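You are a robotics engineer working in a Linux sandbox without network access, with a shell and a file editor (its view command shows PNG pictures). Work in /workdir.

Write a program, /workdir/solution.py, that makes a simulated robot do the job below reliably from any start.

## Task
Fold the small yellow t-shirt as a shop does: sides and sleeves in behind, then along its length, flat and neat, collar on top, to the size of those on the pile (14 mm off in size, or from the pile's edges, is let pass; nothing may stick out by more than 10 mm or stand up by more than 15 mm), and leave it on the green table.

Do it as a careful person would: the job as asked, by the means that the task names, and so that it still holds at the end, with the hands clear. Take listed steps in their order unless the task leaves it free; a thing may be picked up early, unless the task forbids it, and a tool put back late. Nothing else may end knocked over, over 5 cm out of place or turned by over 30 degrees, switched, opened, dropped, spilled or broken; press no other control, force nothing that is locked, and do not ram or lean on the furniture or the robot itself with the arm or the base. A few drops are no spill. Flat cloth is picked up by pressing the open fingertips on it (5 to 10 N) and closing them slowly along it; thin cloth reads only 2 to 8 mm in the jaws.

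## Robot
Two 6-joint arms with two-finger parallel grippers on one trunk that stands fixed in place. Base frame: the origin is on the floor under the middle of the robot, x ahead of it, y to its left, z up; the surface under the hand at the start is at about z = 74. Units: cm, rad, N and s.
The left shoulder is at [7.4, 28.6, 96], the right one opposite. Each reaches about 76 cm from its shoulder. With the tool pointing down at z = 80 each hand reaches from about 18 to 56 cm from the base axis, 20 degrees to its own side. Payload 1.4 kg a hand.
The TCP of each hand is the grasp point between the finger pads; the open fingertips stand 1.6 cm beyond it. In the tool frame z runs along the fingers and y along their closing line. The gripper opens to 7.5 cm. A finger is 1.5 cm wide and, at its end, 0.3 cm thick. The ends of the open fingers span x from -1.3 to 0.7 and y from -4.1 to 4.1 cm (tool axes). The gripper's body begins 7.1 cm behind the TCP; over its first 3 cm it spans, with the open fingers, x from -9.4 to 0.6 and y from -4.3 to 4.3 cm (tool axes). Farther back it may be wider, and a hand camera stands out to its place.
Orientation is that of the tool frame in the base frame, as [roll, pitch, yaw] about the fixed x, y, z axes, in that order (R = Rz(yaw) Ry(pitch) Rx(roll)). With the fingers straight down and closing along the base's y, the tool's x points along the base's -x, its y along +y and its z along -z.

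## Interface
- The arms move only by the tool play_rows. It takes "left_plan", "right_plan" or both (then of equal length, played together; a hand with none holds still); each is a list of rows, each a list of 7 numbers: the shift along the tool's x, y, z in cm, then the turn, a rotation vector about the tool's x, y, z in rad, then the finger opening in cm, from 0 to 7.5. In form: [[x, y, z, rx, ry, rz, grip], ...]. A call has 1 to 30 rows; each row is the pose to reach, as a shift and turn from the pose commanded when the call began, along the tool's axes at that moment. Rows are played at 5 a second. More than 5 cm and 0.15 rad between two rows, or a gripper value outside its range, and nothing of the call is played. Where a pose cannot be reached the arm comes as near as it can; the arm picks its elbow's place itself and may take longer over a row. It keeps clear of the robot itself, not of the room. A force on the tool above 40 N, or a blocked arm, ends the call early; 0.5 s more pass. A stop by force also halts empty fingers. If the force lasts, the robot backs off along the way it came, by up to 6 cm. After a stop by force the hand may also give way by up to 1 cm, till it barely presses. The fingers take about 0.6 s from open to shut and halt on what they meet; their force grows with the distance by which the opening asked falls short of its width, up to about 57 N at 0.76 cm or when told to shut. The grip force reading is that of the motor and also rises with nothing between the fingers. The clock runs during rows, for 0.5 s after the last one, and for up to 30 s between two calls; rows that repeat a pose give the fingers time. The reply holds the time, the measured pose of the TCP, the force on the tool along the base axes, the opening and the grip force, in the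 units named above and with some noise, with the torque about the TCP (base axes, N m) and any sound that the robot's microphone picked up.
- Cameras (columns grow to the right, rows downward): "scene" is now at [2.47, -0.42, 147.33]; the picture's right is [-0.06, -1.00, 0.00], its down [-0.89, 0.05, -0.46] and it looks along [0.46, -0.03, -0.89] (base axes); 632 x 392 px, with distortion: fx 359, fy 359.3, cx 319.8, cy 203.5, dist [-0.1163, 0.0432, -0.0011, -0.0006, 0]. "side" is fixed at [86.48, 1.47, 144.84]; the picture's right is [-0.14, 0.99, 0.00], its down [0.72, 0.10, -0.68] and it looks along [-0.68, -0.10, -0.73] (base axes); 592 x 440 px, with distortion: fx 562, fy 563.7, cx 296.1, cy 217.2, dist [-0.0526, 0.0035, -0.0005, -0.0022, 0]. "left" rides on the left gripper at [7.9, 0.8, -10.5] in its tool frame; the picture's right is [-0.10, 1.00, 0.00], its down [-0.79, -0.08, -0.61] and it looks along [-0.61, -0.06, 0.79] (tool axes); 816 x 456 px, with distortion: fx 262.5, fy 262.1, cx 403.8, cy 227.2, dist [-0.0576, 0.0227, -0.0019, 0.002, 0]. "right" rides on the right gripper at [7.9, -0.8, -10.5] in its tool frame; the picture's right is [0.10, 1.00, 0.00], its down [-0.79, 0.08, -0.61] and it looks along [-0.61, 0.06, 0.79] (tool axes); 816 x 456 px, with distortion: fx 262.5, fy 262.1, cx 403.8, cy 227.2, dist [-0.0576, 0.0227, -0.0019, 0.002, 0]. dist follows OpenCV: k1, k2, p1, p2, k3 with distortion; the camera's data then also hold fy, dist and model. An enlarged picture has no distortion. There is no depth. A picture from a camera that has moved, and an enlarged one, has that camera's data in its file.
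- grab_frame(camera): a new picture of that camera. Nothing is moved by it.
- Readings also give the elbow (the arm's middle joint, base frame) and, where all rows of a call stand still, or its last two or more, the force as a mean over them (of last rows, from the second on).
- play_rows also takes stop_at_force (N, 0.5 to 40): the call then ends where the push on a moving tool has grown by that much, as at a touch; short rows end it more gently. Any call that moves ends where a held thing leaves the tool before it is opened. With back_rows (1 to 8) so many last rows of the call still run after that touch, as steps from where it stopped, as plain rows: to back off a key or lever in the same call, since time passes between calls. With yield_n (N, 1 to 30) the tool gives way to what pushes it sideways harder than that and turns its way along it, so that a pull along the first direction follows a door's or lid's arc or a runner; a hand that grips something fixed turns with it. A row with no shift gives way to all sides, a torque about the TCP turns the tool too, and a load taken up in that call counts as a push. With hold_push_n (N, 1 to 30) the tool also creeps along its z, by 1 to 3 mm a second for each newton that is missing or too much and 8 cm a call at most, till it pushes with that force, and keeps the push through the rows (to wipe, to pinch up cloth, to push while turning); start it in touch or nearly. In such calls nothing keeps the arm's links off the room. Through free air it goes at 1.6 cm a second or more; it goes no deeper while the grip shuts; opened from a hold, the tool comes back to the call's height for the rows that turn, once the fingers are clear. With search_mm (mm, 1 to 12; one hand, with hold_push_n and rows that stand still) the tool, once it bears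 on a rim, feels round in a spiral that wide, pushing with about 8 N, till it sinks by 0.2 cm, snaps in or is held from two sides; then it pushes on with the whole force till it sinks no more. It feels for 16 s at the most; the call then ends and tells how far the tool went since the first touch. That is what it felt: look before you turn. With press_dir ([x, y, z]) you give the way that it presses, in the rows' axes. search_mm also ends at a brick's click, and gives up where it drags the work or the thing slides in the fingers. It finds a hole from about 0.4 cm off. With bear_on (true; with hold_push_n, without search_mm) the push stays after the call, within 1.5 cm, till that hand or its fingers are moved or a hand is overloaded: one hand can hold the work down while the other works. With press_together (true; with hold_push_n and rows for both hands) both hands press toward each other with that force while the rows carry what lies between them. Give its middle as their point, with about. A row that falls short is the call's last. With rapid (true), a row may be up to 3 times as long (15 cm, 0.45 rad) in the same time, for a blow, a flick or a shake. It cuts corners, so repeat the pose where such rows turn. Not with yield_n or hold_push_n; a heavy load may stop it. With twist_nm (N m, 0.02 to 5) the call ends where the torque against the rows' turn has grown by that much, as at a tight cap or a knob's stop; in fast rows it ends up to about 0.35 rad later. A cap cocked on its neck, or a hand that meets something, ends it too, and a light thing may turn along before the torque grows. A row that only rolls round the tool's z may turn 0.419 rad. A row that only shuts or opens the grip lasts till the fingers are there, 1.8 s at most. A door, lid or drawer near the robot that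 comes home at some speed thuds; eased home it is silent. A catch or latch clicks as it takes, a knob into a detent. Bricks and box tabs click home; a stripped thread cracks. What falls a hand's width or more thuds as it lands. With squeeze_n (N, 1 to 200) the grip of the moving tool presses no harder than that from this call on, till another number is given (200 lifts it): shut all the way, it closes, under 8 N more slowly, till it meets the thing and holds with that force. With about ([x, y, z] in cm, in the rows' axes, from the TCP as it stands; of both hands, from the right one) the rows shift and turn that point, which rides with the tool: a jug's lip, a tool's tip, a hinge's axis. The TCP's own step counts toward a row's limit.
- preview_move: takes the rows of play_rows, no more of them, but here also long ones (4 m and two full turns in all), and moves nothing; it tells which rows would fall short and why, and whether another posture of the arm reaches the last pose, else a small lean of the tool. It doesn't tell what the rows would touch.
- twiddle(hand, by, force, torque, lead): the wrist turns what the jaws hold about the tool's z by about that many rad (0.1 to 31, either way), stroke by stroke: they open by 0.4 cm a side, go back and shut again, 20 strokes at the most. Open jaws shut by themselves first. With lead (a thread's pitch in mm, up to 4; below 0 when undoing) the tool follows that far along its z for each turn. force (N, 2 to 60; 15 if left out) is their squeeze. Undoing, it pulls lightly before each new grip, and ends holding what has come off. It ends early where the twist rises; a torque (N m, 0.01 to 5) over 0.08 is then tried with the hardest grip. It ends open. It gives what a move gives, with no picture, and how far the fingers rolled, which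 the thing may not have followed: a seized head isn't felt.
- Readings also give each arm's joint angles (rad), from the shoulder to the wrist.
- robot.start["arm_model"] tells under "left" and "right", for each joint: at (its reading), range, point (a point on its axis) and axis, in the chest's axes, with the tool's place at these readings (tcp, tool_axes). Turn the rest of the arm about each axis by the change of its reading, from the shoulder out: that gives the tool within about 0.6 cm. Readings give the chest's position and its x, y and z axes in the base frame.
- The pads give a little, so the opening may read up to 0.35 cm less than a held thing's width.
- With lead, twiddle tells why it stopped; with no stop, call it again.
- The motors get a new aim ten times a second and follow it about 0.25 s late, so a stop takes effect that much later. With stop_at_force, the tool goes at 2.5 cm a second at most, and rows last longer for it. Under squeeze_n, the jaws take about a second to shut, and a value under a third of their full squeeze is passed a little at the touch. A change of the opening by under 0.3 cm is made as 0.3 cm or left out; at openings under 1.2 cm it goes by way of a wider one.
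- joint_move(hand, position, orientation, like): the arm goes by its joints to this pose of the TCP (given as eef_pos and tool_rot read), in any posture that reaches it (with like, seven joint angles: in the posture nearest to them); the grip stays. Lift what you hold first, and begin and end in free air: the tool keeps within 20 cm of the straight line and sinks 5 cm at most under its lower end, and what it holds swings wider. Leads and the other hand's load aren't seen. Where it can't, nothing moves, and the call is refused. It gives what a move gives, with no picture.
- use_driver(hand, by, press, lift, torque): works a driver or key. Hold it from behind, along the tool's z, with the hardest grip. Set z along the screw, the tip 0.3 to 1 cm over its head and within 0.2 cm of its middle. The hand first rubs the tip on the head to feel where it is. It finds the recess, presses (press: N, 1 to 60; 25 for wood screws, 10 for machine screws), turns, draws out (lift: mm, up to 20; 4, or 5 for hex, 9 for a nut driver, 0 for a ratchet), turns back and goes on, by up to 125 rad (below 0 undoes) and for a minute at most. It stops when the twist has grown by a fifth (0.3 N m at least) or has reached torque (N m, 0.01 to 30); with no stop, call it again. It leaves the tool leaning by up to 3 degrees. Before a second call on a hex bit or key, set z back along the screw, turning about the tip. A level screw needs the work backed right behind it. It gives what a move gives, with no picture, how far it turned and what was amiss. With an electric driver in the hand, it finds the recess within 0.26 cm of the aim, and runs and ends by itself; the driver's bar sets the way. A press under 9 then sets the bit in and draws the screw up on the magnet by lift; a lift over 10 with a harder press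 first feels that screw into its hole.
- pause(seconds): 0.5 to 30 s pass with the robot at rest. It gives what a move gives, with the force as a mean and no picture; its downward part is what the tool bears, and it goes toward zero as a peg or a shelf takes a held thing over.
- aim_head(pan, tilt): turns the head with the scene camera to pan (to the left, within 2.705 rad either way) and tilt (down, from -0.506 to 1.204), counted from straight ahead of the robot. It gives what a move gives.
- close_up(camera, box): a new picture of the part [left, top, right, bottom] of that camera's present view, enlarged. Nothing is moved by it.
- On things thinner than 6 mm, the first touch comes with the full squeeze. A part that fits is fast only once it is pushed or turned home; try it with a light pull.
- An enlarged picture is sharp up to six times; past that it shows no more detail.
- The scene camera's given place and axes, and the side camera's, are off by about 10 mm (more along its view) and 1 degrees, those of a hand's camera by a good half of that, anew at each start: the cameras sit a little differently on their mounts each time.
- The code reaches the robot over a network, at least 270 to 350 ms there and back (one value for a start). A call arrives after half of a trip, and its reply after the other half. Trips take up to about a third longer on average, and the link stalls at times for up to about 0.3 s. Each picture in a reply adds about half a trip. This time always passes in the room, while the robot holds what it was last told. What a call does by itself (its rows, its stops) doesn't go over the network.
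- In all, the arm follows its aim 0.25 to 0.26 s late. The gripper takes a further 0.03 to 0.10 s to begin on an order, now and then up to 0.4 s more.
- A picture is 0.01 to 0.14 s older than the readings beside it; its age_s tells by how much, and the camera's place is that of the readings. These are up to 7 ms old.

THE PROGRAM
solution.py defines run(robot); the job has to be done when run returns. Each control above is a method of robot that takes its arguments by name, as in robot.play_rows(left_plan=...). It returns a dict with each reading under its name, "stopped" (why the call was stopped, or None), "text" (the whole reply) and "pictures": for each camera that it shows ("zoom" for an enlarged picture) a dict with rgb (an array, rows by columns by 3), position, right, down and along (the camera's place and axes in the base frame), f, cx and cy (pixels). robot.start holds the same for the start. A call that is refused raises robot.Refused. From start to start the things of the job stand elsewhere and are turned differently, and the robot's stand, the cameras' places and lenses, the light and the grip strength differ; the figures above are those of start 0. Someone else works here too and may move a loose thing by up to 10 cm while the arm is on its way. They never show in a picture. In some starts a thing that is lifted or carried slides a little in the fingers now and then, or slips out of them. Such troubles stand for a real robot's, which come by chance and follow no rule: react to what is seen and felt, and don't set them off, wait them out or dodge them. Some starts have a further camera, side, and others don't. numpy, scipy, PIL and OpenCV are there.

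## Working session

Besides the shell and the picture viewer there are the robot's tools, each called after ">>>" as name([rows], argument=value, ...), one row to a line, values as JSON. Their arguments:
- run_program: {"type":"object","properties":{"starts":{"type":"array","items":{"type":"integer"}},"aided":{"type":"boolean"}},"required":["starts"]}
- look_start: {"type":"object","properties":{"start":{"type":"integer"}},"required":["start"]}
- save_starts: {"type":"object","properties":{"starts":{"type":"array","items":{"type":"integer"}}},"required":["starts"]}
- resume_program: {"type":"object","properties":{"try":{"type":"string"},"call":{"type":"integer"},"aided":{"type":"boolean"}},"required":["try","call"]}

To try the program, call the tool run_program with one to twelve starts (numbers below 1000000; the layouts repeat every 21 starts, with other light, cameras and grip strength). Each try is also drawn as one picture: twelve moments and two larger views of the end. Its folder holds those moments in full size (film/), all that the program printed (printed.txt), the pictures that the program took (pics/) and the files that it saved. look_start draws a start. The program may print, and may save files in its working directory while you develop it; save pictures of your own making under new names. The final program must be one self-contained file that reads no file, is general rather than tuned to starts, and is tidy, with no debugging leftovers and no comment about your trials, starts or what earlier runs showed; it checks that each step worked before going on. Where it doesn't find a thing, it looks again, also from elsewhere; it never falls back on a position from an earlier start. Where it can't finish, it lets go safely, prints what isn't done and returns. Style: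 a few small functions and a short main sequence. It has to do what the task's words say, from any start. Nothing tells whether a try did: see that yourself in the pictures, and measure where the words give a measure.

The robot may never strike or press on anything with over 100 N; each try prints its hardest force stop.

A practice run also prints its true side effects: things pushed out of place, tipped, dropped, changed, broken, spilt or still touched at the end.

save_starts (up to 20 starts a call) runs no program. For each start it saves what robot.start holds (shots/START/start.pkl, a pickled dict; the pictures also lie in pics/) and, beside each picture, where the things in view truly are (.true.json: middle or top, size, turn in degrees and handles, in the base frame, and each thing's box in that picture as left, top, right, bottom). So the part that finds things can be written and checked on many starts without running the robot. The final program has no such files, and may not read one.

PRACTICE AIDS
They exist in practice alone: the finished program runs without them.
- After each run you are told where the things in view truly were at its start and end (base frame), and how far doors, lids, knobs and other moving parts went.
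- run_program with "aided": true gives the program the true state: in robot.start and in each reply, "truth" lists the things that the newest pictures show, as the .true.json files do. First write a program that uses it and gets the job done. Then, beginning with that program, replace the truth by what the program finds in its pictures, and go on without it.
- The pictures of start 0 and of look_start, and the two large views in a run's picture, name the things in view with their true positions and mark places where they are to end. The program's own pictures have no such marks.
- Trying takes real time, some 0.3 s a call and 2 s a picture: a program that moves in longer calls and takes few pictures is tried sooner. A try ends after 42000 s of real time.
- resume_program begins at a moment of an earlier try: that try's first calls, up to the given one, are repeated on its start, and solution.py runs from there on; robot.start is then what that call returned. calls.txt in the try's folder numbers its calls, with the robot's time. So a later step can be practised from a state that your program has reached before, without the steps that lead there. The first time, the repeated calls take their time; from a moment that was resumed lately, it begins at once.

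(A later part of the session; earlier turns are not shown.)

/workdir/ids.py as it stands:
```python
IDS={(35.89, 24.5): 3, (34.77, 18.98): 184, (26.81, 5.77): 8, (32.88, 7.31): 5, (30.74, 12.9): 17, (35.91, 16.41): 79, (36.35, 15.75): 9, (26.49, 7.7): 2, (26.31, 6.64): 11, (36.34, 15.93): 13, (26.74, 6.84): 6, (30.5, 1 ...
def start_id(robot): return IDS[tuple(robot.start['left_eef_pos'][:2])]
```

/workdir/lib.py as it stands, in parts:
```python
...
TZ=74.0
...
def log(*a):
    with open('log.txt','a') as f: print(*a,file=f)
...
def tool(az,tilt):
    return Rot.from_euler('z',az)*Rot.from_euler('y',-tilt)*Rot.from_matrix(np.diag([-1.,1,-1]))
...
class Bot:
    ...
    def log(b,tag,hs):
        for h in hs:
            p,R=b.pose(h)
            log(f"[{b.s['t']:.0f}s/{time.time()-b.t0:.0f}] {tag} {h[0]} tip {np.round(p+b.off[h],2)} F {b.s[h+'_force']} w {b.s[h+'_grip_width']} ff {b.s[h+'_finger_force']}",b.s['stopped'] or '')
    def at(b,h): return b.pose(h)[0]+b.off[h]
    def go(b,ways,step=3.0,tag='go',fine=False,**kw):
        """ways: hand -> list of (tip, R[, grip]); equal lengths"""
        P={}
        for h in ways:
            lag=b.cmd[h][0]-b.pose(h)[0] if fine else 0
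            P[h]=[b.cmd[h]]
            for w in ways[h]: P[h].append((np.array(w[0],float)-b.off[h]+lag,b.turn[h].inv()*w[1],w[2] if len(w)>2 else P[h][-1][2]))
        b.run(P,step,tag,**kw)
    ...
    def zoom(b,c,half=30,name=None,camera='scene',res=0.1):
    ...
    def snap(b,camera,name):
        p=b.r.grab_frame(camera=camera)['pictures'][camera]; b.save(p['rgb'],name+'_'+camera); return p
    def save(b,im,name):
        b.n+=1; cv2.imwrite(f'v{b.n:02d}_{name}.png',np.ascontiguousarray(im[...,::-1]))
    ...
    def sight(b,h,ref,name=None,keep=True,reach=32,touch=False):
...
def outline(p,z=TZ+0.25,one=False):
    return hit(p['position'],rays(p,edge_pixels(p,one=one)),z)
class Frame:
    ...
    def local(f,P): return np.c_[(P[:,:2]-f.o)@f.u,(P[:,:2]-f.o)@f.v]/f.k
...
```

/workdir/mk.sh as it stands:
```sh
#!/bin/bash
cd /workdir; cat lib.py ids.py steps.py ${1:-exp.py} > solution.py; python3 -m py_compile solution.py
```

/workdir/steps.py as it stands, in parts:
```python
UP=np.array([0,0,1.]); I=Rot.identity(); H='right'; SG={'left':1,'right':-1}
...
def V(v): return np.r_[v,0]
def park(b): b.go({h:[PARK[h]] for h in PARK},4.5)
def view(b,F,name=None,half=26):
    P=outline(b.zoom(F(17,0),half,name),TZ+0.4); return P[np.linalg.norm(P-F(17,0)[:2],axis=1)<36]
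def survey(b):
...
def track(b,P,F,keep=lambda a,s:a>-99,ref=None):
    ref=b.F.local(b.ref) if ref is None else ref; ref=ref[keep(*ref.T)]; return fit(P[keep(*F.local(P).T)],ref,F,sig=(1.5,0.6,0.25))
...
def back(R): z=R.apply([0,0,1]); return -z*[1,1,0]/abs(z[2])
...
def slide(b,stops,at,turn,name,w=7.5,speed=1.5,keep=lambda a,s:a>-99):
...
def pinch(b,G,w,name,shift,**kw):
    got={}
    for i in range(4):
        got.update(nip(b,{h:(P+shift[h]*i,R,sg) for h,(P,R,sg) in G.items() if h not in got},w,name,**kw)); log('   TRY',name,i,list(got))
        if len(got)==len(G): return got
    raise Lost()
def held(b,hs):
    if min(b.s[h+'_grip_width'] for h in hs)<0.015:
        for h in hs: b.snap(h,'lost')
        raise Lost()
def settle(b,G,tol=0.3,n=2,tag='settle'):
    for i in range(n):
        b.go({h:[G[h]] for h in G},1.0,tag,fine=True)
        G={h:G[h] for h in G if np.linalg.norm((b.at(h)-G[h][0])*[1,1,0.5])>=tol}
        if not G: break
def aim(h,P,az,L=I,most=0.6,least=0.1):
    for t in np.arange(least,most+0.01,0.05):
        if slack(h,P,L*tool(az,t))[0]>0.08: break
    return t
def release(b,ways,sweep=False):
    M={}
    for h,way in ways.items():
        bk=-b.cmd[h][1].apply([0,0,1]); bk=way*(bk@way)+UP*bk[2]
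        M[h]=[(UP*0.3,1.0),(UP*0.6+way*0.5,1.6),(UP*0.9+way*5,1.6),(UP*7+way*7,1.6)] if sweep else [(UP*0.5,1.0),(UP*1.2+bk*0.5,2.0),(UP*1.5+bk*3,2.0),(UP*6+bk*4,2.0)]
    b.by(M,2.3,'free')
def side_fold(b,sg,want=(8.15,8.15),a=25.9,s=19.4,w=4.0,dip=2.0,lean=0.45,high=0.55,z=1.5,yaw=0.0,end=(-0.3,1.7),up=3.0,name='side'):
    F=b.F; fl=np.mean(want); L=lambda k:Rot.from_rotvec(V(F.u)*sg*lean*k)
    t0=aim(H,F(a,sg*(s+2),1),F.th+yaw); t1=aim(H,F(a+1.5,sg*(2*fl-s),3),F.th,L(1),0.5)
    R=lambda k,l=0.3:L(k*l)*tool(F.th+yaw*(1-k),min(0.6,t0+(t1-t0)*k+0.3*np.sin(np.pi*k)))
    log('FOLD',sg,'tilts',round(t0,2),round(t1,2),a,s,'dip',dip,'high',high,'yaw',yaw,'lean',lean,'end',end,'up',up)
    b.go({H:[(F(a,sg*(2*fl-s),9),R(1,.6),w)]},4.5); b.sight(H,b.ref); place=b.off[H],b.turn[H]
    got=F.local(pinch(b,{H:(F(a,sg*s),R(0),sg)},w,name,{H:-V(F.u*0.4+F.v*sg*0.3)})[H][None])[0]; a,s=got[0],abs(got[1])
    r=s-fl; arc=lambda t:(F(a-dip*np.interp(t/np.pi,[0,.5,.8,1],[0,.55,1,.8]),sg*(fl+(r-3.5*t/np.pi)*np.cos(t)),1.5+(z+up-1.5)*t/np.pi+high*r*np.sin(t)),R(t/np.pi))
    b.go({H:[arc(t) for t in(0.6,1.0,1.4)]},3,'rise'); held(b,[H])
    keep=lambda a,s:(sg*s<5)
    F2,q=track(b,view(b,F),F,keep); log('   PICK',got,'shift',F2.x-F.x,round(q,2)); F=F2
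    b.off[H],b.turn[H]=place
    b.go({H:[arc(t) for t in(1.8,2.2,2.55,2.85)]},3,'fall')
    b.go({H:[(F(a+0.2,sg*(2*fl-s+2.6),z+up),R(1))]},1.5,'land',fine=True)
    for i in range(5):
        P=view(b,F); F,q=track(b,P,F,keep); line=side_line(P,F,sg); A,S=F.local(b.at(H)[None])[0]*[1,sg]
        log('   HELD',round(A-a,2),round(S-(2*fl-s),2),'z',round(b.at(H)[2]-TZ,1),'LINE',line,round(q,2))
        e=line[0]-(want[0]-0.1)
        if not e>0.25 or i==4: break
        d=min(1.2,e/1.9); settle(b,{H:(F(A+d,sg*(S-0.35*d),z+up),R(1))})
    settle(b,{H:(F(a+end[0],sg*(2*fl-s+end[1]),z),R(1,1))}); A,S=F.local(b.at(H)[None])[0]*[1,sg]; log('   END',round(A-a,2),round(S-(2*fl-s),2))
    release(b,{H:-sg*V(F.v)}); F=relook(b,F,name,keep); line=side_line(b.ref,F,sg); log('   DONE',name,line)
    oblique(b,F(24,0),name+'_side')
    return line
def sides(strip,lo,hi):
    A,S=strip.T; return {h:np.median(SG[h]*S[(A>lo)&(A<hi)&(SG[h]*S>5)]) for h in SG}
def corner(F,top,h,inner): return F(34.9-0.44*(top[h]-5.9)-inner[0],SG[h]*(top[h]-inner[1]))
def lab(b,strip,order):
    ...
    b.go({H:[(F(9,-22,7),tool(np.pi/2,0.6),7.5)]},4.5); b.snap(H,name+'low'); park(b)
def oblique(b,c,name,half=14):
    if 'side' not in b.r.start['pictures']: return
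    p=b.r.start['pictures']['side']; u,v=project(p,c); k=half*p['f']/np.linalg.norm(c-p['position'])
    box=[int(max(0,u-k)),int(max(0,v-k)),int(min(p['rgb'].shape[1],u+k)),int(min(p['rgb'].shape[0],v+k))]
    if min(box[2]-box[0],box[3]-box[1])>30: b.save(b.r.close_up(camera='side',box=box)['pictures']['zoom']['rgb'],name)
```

View /workdir/tmp/a.png

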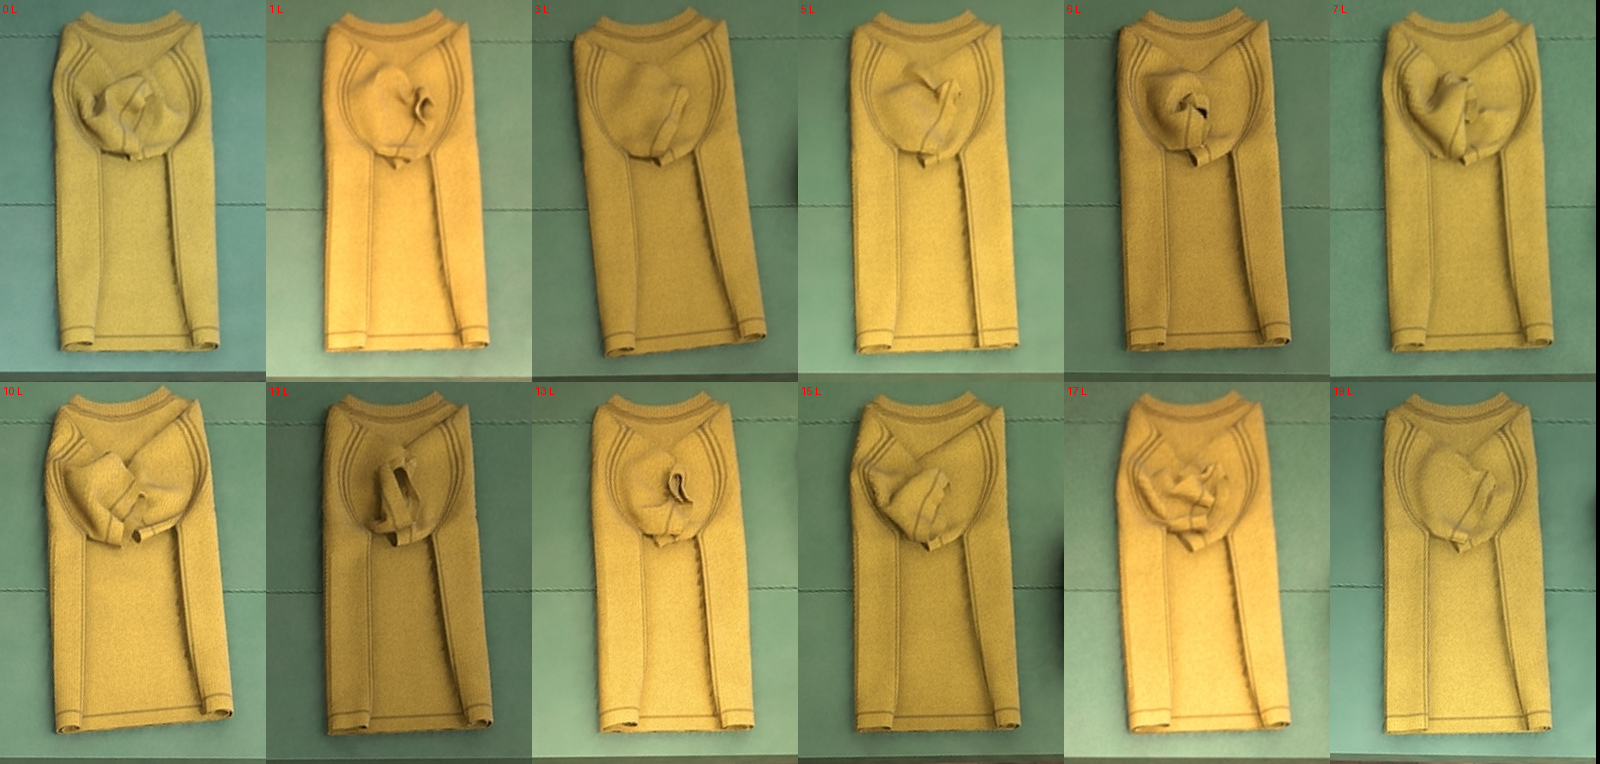

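```bash
cd /workdir && cp steps.py tmp/steps_016.py && python3 - <<'E'
S=open('steps.py').read()
S=S.replace("want=(8.15,8.15),a=25.9","want=(7.9,7.6),ret=0,a=25.9").replace("fl=np.mean(want)","fl=want[1]")
S=S.replace("e=line[0]-(want[0]-0.1)","e=line[0]-want[0]").replace("d=min(1.2,e/1.9); settle(b,{H:(F(A+d,sg*(S-0.35*d),z+up),R(1))})","d=np.clip(e/1.7,0.4,1.4); settle(b,{H:(F(A+d,sg*(S-0.35*d),z+up),R(1))})")
S=S.replace("settle(b,{H:(F(a+end[0],sg*(2*fl-s+end[1]),z),R(1,1))})","settle(b,{H:(F(A-ret,sg*(2*fl-s+end[1]),z),R(1,1))})").replace("end=(-0.3,1.7)","end=(-0.3,1.5)").replace("'end',end,'up',up","'ret',ret,'up',up")
a=S.index("def corner("); z=S.index("def oblique")
S=S[:a]+'''def corner(F,P,h,az,depth):
    Q=F.local(P); Q=Q[SG[h]*Q[:,1]>6]; d=np.array([np.sin(az),SG[h]*np.cos(az)]); k=Q@d
    c=Q[k>k.max()-0.5].mean(0); log('   CORNER',h,c); return F(*(c-d*(depth-0.25)))
def measure(b,F,name):
    p=b.zoom(F(9,0),15,name,res=0.05); lo,hi=(F.local(outline(p,TZ+z,True)) for z in(0.3,1.7))
    hem=np.percentile(lo[:,0],8); cut=lambda t:hi[np.abs(hi[:,0]-t)<0.7,1]
    log('   SIZE',name,'len',round(hi[:,0].max()-lo[:,0].min(),1),'hem',round(hem,1),'wid',round(np.ptp(hi[:,1]),1),'L',np.array([max(cut(t),default=0) for t in range(1,17,3)]).round(1),'R',np.array([min(cut(t),default=0) for t in range(1,17,3)]).round(1))
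def length_fold(b,strip,az=(50,110),depth=2.7,w=4.5,lean=0.45,z=2.6,gap=0.6,sweep=False,apex=8,spread=1.0,name='E'):
    F=b.F; top=sides(strip,27,32); low=sides(strip,2,8); log('LAST',F.x,az,'apex',apex,'spread',spread,'depth',depth,np.array([*top.values(),*low.values()])); b.rim=0.5
    def R(h,k,l): return Rot.from_rotvec(-V(F.v)*l)*tool(F.th-SG[h]*np.radians(az[0]+(az[1]-az[0])*k),0.6)
    b.go({h:[(np.array([41,F(5,SG[h]*11)[1],TZ+11]),R(h,1,lean),w)] for h in SG},4.5)
    for h in SG: b.sight(h,b.ref,name+'pre')
    place={h:(b.off[h],b.turn[h]) for h in SG}
    got=pinch(b,{h:(corner(F,b.ref,h,np.radians(az[0]),depth),R(h,0,0),SG[h]) for h in SG},w,name,{h:-V(F.u*0.15+F.v*SG[h]*0.15) for h in SG},reach=14,tol=1.2)
    got={h:F.local(got[h][None])[0] for h in SG}; log('   PICK',got)
    for h in SG: b.snap(h,name+'up')
    F0=F; ahead=0; goal=max(b.edge+1.0,35); short=goal-F.o[0]
    for i in range(3):
        ahead+=max(0,short+0.5)
        b.go({h:[(F0(got[h][0]+ahead*k-0.5,got[h][1]+SG[h]*spread*k,3+2*k),R(h,0,min(0.45,ahead*k*0.05))) for k in(0.5,1)] for h in SG},1.5,'lift'); held(b,SG)
        P=view(b,F0,name+'_lift'); Q=F.local(P); hem=np.percentile(Q[np.abs(Q[:,1])<6,0],10)
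        F,q=track(b,P,Frame(*F(hem,0)[:2],F.th),lambda a,s:a<13,strip); short=goal-F.o[0]; log('   HEM',F.x,round(q,2),'short',round(short,1),{h:F.local(b.at(h)[None])[0] for h in SG})
        if short<0.6: break
    mid=(low['left']-low['right']-top['left']+top['right'])/2
    def way(h):
        a,s=got[h]; s+=SG[h]*spread; to=35.9+gap-a
        return [(F(x,s+mid*k,y),R(h,k,0.15+(lean-0.15)*k)) for x,y,k in[(a-apex+1,apex,0.45),(18,apex,0.8),(to+7,apex*0.85,1),(to+3.5,z+2.2,1),(to,z,1)]]
    for h in SG: b.off[h],b.turn[h]=(b.off[h]+place[h][0])/2,place[h][1]
    b.go({h:way(h)[:2] for h in SG},2,'top'); held(b,SG); oblique(b,F(15,0),name+'_top_side',22)
    F2,q=track(b,view(b,F,name+'_top'),F,lambda a,s:a<10,strip); log('   TOP shift',F2.x-F.x,round(q,2))
    if q>0.6: F=F2
    for h in SG: b.off[h]=place[h][0]
    b.go({h:way(h)[2:4] for h in SG},2,'fall')
    F2,q=track(b,view(b,F,name+'_low'),F,lambda a,s:a<4,strip); log('   LOW shift',F2.x-F.x,round(q,2))
    if q>0.6: F=F2
    settle(b,{h:way(h)[4] for h in SG}); log('   END',{h:F.local(np.array([b.at(h),way(h)[4][0]])).ravel() for h in SG})
    for h in SG: b.snap(h,name+'held')
    b.zoom(F(9,0),18,name+'_held')
    unit=lambda d:d*[1,1,0]/np.hypot(*d[:2])
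    release(b,{h:unit(-R(h,1,lean).apply([0,SG[h],0])) for h in SG},sweep); park(b)
    measure(b,F,name); oblique(b,F(9,0),name+'_side'); return F
def pat(b,F):
    for a in(9,15.5):
        P=F(a,0); R=tool(F.th,aim(H,P,F.th)); b.go({H:[(P+UP*9,R,7.5),(P+UP*4.5,R)]},4,'pat'); b.go({H:[(P-UP*0.5+back(R),R)]},1,'pat',fine=True); b.go({H:[(b.at(H)+UP*8,R)]},2,'pat')
    park(b); measure(b,F,'P'); oblique(b,F(9,0),'P_side')
'''+S[z:]
open('steps.py','w').write(S)
E
cat > exp.py <<'E'
def run(robot):
    i=[1,0,5,3,15,7,6,13,19,17,10,11].index(start_id(robot))
    b=Bot(robot); survey(b); kw=dict(ret=[0,1.2][i%2],up=[3,1.5][i//2%2])
    try:
        slide(b,[Frame(b.edge+1.0,max(-21,b.pile+27),0)],(11,0),np.pi/2,'A')
        side_fold(b,-1,name='R',**kw)
        slide(b,[Frame(b.edge+1.0,max(-28,b.pile+12),0)],(17,1.5),0,'B',w=4)
        side_fold(b,1,z=2.2,yaw=0.15,a=25.4,s=19.4,name='L',**kw)
        strip=b.F.local(b.ref)
        slide(b,[Frame(max(27,b.edge+1),0,0),Frame(27,0,0)],(16.5,0),0,'C',w=4,keep=lambda a,s:a>9)
        F=length_fold(b,strip,apex=[6,8][i//6],spread=[0.6,1.0,1.4][i%3],depth=[2.7,2.2][i//3%2],sweep=True)
        if i%3==0: pat(b,F)
    except Lost: log('LOST'); b.snap('scene','lost')
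E
./mk.sh
```

```text
(no output)
```

>>> run_program(starts=[1,0,5,3,15,7,6,13,19,17,10,11], aided=true)

```text
start 1: the program ran to its end; ended at 197 s after 123 calls; force stops 0; side effects: none; picture: runs/017_start1/film.png
truly, at the start (base frame, cm): green table top [59.0, -30.0, 74.0], turned -90.0 degrees; small yellow t-shirt middle [46.5, -22.3, 74.2], its own corners (two of the hem, then the upper outer ends) [[30.6, -38.5, 74.2], [26.4, -11.9, 74.5], [51.8, -0.3, 74.3], [58.4, -41.6, 74.3]], the middle of its top edge [62.3, -19.8, 74.2], 100% lying open
truly, at the end (base frame, cm): green table top [59.0, -30.0, 74.0], turned -90.0 degrees; small yellow t-shirt middle [41.2, 0.7, 75.2], its own corners (two of the hem, then the upper outer ends) [[30.9, -3.6, 74.7], [32.5, 5.7, 75.3], [40.5, -1.2, 74.5], [40.4, 5.2, 75.5]], the middle of its top edge [34.1, 0.6, 74.7], 30% lying open; folded teal t-shirt middle [48.2, -60.0, 77.0], turned -94.0 degrees; folded white t-shirt middle [49.0, -61.3, 75.0], turned -96.0 degrees

start 0: the program ran to its end; ended at 183 s after 112 calls; force stops 0; side effects: none; picture: runs/017_start0/film.png
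truly, at the start (base frame, cm): green table top [64.0, -30.0, 74.0], turned -90.0 degrees; small yellow t-shirt middle [52.1, -21.9, 74.2], its own corners (two of the hem, then the upper outer ends) [[35.4, -37.2, 74.2], [32.5, -10.4, 74.5], [58.6, -0.2, 74.3], [63.0, -41.7, 74.3]], the middle of its top edge [68.1, -20.2, 74.2], 100% lying open; folded teal t-shirt middle [41.4, -57.4, 77.0], turned -83.0 degrees; folded white t-shirt middle [42.6, -57.6, 75.0], turned -85.0 degrees
truly, at the end (base frame, cm): green table top [64.0, -30.0, 74.0], turned -90.0 degrees; small yellow t-shirt middle [44.7, 0.2, 75.4], its own corners (two of the hem, then the upper outer ends) [[34.6, -3.8, 74.8], [36.8, 7.1, 75.0], [48.2, -1.2, 74.6], [44.2, 3.7, 75.7]], the middle of its top edge [36.7, 0.7, 74.6], 30% lying open; folded teal t-shirt middle [41.4, -57.4, 77.0], turned -83.0 degrees; folded white t-shirt middle [42.6, -57.6, 75.0], turned -85.0 degrees

start 5: the program ran to its end; ended at 188 s after 118 calls; force stops 0; side effects: none; picture: runs/017_start5/film.png
truly, at the start (base frame, cm): green table top [69.0, -30.0, 74.0], turned -90.0 degrees; small yellow t-shirt middle [57.2, -22.2, 74.2], its own corners (two of the hem, then the upper outer ends) [[40.0, -37.0, 74.2], [38.0, -10.1, 74.5], [64.3, -0.7, 74.3], [67.5, -42.4, 74.3]], the middle of its top edge [73.2, -21.0, 74.2], 100% lying open
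truly, at the end (base frame, cm): green table top [69.0, -30.0, 74.0], turned -90.0 degrees; small yellow t-shirt middle [45.0, -2.3, 75.3], its own corners (two of the hem, then the upper outer ends) [[34.3, -4.5, 75.7], [35.8, 3.6, 75.7], [46.0, -3.2, 74.5], [44.0, 1.0, 75.9]], the middle of its top edge [38.6, -2.0, 74.9], 31% lying open; folded teal t-shirt middle [49.2, -58.6, 77.0], turned -105.0 degrees; folded white t-shirt middle [49.7, -60.4, 75.0], turned -107.0 degrees

start 3: the program ran to its end; ended at 242 s after 146 calls; force stops 0; side effects: none; picture: runs/017_start3/film.png
truly, at the start (base frame, cm): green table top [64.0, -20.0, 74.0], turned -90.0 degrees; small yellow t-shirt middle [52.7, -7.8, 74.2], its own corners (two of the hem, then the upper outer ends) [[33.0, -19.0, 74.2], [36.2, 7.7, 74.5], [63.9, 11.9, 74.3], [58.9, -29.7, 74.3]], the middle of its top edge [68.6, -9.8, 74.2], 100% lying open
truly, at the end (base frame, cm): green table top [64.0, -20.0, 74.0], turned -90.0 degrees; small yellow t-shirt middle [42.9, -1.7, 75.2], its own corners (two of the hem, then the upper outer ends) [[33.6, -7.2, 74.8], [33.7, 3.6, 74.9], [44.5, -3.2, 74.5], [40.6, 0.7, 75.5]], the middle of its top edge [35.1, -2.1, 74.6], 31% lying open; folded teal t-shirt middle [50.2, -47.1, 77.0], turned -120.0 degrees; folded white t-shirt middle [50.5, -48.2, 75.0], turned -123.0 degrees

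start 15: the program ran to its end; ended at 183 s after 116 calls; force stops 0; side effects: none; picture: runs/017_start15/film.png
truly, at the start (base frame, cm): green table top [59.0, -20.0, 74.0], turned -90.0 degrees; small yellow t-shirt middle [45.2, -10.2, 74.2], its own corners (two of the hem, then the upper outer ends) [[28.9, -25.9, 74.2], [25.4, 0.8, 74.5], [51.1, 11.7, 74.3], [56.6, -29.7, 74.3]], the middle of its top edge [61.1, -8.1, 74.2], 100% lying open; folded teal t-shirt middle [38.4, -41.5, 77.0], turned -92.0 degrees; folded white t-shirt middle [39.2, -42.6, 75.0], turned -94.0 degrees
truly, at the end (base frame, cm): green table top [59.0, -20.0, 74.0], turned -90.0 degrees; small yellow t-shirt middle [42.2, 0.8, 75.2], its own corners (two of the hem, then the upper outer ends) [[30.0, -0.4, 74.7], [33.3, 8.1, 74.7], [43.2, -2.9, 74.8], [42.8, 4.6, 75.7]], the middle of its top edge [36.2, 1.3, 75.1], 31% lying open; folded teal t-shirt middle [38.4, -41.5, 77.0], turned -92.0 degrees; folded white t-shirt middle [39.2, -42.6, 75.0], turned -94.0 degrees

start 7: the program ran to its end; ended at 187 s after 115 calls; force stops 0; side effects: none; picture: runs/017_start7/film.png
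truly, at the start (base frame, cm): green table top [64.0, -20.0, 74.0], turned -90.0 degrees; small yellow t-shirt middle [51.5, -11.9, 74.2], its own corners (two of the hem, then the upper outer ends) [[33.7, -25.9, 74.2], [32.8, 1.0, 74.5], [59.6, 9.3, 74.3], [60.9, -32.5, 74.3]], the middle of its top edge [67.5, -11.4, 74.2], 100% lying open
truly, at the end (base frame, cm): green table top [64.0, -20.0, 74.0], turned -90.0 degrees; small yellow t-shirt middle [42.1, 1.0, 75.3], its own corners (two of the hem, then the upper outer ends) [[30.9, -3.2, 75.3], [33.3, 7.9, 75.1], [42.8, -2.4, 74.9], [42.2, 4.6, 76.0]], the middle of its top edge [35.2, 1.8, 74.7], 32% lying open; folded teal t-shirt middle [46.0, -50.9, 77.0], turned -116.0 degrees; folded white t-shirt middle [46.3, -52.2, 75.0], turned -118.0 degrees

start 6: the program ran to its end; ended at 230 s after 146 calls; force stops 0; side effects: none; picture: runs/017_start6/film.png
truly, at the start (base frame, cm): green table top [69.0, -30.0, 74.0], turned -90.0 degrees; small yellow t-shirt middle [57.9, -21.1, 74.2], its own corners (two of the hem, then the upper outer ends) [[43.3, -38.4, 74.2], [37.2, -12.2, 74.5], [61.7, 1.2, 74.3], [71.3, -39.5, 74.3]], the middle of its top edge [73.6, -17.4, 74.2], 100% lying open; folded teal t-shirt middle [48.0, -54.6, 77.0], turned -101.0 degrees; folded white t-shirt middle [48.6, -56.3, 75.0], turned -104.0 degrees
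truly, at the end (base frame, cm): green table top [69.0, -30.0, 74.0], turned -90.0 degrees; small yellow t-shirt middle [49.0, 0.1, 75.3], its own corners (two of the hem, then the upper outer ends) [[36.3, 4.4, 74.7], [42.1, 10.3, 74.5], [50.3, -3.6, 74.7], [52.7, 2.4, 75.5]], the middle of its top edge [46.2, 2.9, 74.8], 33% lying open; folded teal t-shirt middle [48.0, -54.6, 77.0], turned -101.0 degrees; folded white t-shirt middle [48.6, -56.3, 75.0], turned -104.0 degrees

start 13: the program ran to its end; ended at 197 s after 118 calls; force stops 0; side effects: none; picture: runs/017_start13/film.png
truly, at the start (base frame, cm): green table top [64.0, -20.0, 74.0], turned -90.0 degrees; small yellow t-shirt middle [54.9, -9.4, 74.2], its own corners (two of the hem, then the upper outer ends) [[35.6, -21.4, 74.2], [37.8, 5.4, 74.5], [65.2, 10.7, 74.3], [62.0, -31.0, 74.3]], the middle of its top edge [70.9, -10.7, 74.2], 100% lying open
truly, at the end (base frame, cm): green table top [64.0, -20.0, 74.0], turned -90.0 degrees; small yellow t-shirt middle [44.8, 1.1, 75.3], its own corners (two of the hem, then the upper outer ends) [[34.2, -2.4, 74.9], [36.9, 8.1, 75.5], [46.0, -0.3, 74.5], [43.7, 3.4, 75.1]], the middle of its top edge [37.5, 2.2, 74.6], 31% lying open; folded teal t-shirt middle [55.6, -51.1, 77.0], turned -79.0 degrees

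start 19: the program ran to its end; ended at 178 s after 115 calls; force stops 0; side effects: none; picture: runs/017_start19/film.png
truly, at the start (base frame, cm): green table top [59.0, -20.0, 74.0], turned -90.0 degrees; small yellow t-shirt middle [46.1, -10.9, 74.2], its own corners (two of the hem, then the upper outer ends) [[27.8, -24.3, 74.2], [27.9, 2.6, 74.5], [54.9, 10.0, 74.3], [54.8, -31.8, 74.3]], the middle of its top edge [62.1, -11.0, 74.2], 100% lying open; folded teal t-shirt middle [45.8, -46.3, 77.0], turned -70.0 degrees; folded white t-shirt middle [46.9, -46.2, 75.0], turned -73.0 degrees
truly, at the end (base frame, cm): green table top [59.0, -20.0, 74.0], turned -90.0 degrees; small yellow t-shirt middle [45.0, 0.6, 75.3], its own corners (two of the hem, then the upper outer ends) [[35.3, -4.5, 74.7], [36.4, 6.5, 75.4], [45.8, -0.4, 74.5], [43.1, 3.7, 75.5]], the middle of its top edge [37.7, 1.0, 74.6], 30% lying open; folded teal t-shirt middle [45.8, -46.3, 77.0], turned -70.0 degrees; folded white t-shirt middle [46.9, -46.2, 75.0], turned -73.0 degrees

start 17: the program ran to its end; ended at 214 s after 130 calls; force stops 0; side effects: none; picture: runs/017_start17/film.png
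truly, at the start (base frame, cm): green table top [64.0, -20.0, 74.0], turned -90.0 degrees; small yellow t-shirt middle [56.2, -8.6, 74.2], its own corners (two of the hem, then the upper outer ends) [[37.4, -21.3, 74.2], [38.6, 5.6, 74.5], [65.8, 11.9, 74.3], [64.0, -29.9, 74.3]], the middle of its top edge [72.2, -9.3, 74.2], 100% lying open; folded teal t-shirt middle [42.1, -50.4, 77.0], turned -87.0 degrees
truly, at the end (base frame, cm): green table top [64.0, -20.0, 74.0], turned -90.0 degrees; small yellow t-shirt middle [45.5, -3.7, 75.1], its own corners (two of the hem, then the upper outer ends) [[35.7, -8.0, 74.7], [37.0, 2.1, 75.4], [44.6, -6.1, 74.5], [44.1, -0.1, 75.4]], the middle of its top edge [37.9, -4.4, 74.6], 30% lying open; folded teal t-shirt middle [42.1, -50.4, 77.0], turned -87.0 degrees; folded white t-shirt middle [43.1, -51.1, 75.0], turned -90.0 degrees

start 10: the program ran to its end; ended at 195 s after 124 calls; force stops 0; side effects: none; picture: runs/017_start10/film.png
truly, at the start (base frame, cm): green table top [69.0, -25.0, 74.0], turned -90.0 degrees; small yellow t-shirt middle [60.0, -14.9, 74.2], its own corners (two of the hem, then the upper outer ends) [[41.0, -27.3, 74.2], [42.6, -0.4, 74.5], [70.0, 5.4, 74.3], [67.4, -36.3, 74.3]], the middle of its top edge [76.0, -15.9, 74.2], 100% lying open; folded teal t-shirt middle [51.1, -51.1, 77.0], turned -101.0 degrees; folded white t-shirt middle [51.8, -52.8, 75.0], turned -104.0 degrees
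truly, at the end (base frame, cm): green table top [69.0, -25.0, 74.0], turned -90.0 degrees; small yellow t-shirt middle [44.5, 1.5, 75.2], its own corners (two of the hem, then the upper outer ends) [[36.1, -1.6, 75.1], [35.0, 12.3, 75.2], [43.2, -0.5, 74.5], [42.0, 1.0, 75.3]], the middle of its top edge [37.4, -0.4, 74.6], 33% lying open; folded teal t-shirt middle [51.1, -51.1, 77.0], turned -101.0 degrees; folded white t-shirt middle [51.8, -52.8, 75.0], turned -104.0 degrees

start 11: the program ran to its end; ended at 186 s after 114 calls; force stops 0; side effects: none; picture: runs/017_start11/film.png
truly, at the start (base frame, cm): green table top [69.0, -30.0, 74.0], turned -90.0 degrees; small yellow t-shirt middle [55.9, -21.4, 74.2], its own corners (two of the hem, then the upper outer ends) [[40.6, -38.1, 74.2], [35.5, -11.7, 74.5], [60.6, 0.8, 74.3], [68.5, -40.3, 74.3]], the middle of its top edge [71.7, -18.4, 74.2], 100% lying open; folded teal t-shirt middle [47.9, -51.8, 77.0], turned -85.0 degrees; folded white t-shirt middle [49.1, -52.3, 75.0], turned -87.0 degrees
truly, at the end (base frame, cm): green table top [69.0, -30.0, 74.0], turned -90.0 degrees; small yellow t-shirt middle [44.4, -0.9, 75.2], its own corners (two of the hem, then the upper outer ends) [[35.6, -6.2, 75.4], [35.3, 3.4, 75.1], [44.7, -2.5, 74.5], [42.5, 1.6, 75.1]], the middle of its top edge [36.6, -0.3, 74.6], 30% lying open; folded teal t-shirt middle [47.9, -51.8, 77.0], turned -85.0 degrees; folded white t-shirt middle [49.1, -52.3, 75.0], turned -87.0 degrees
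```

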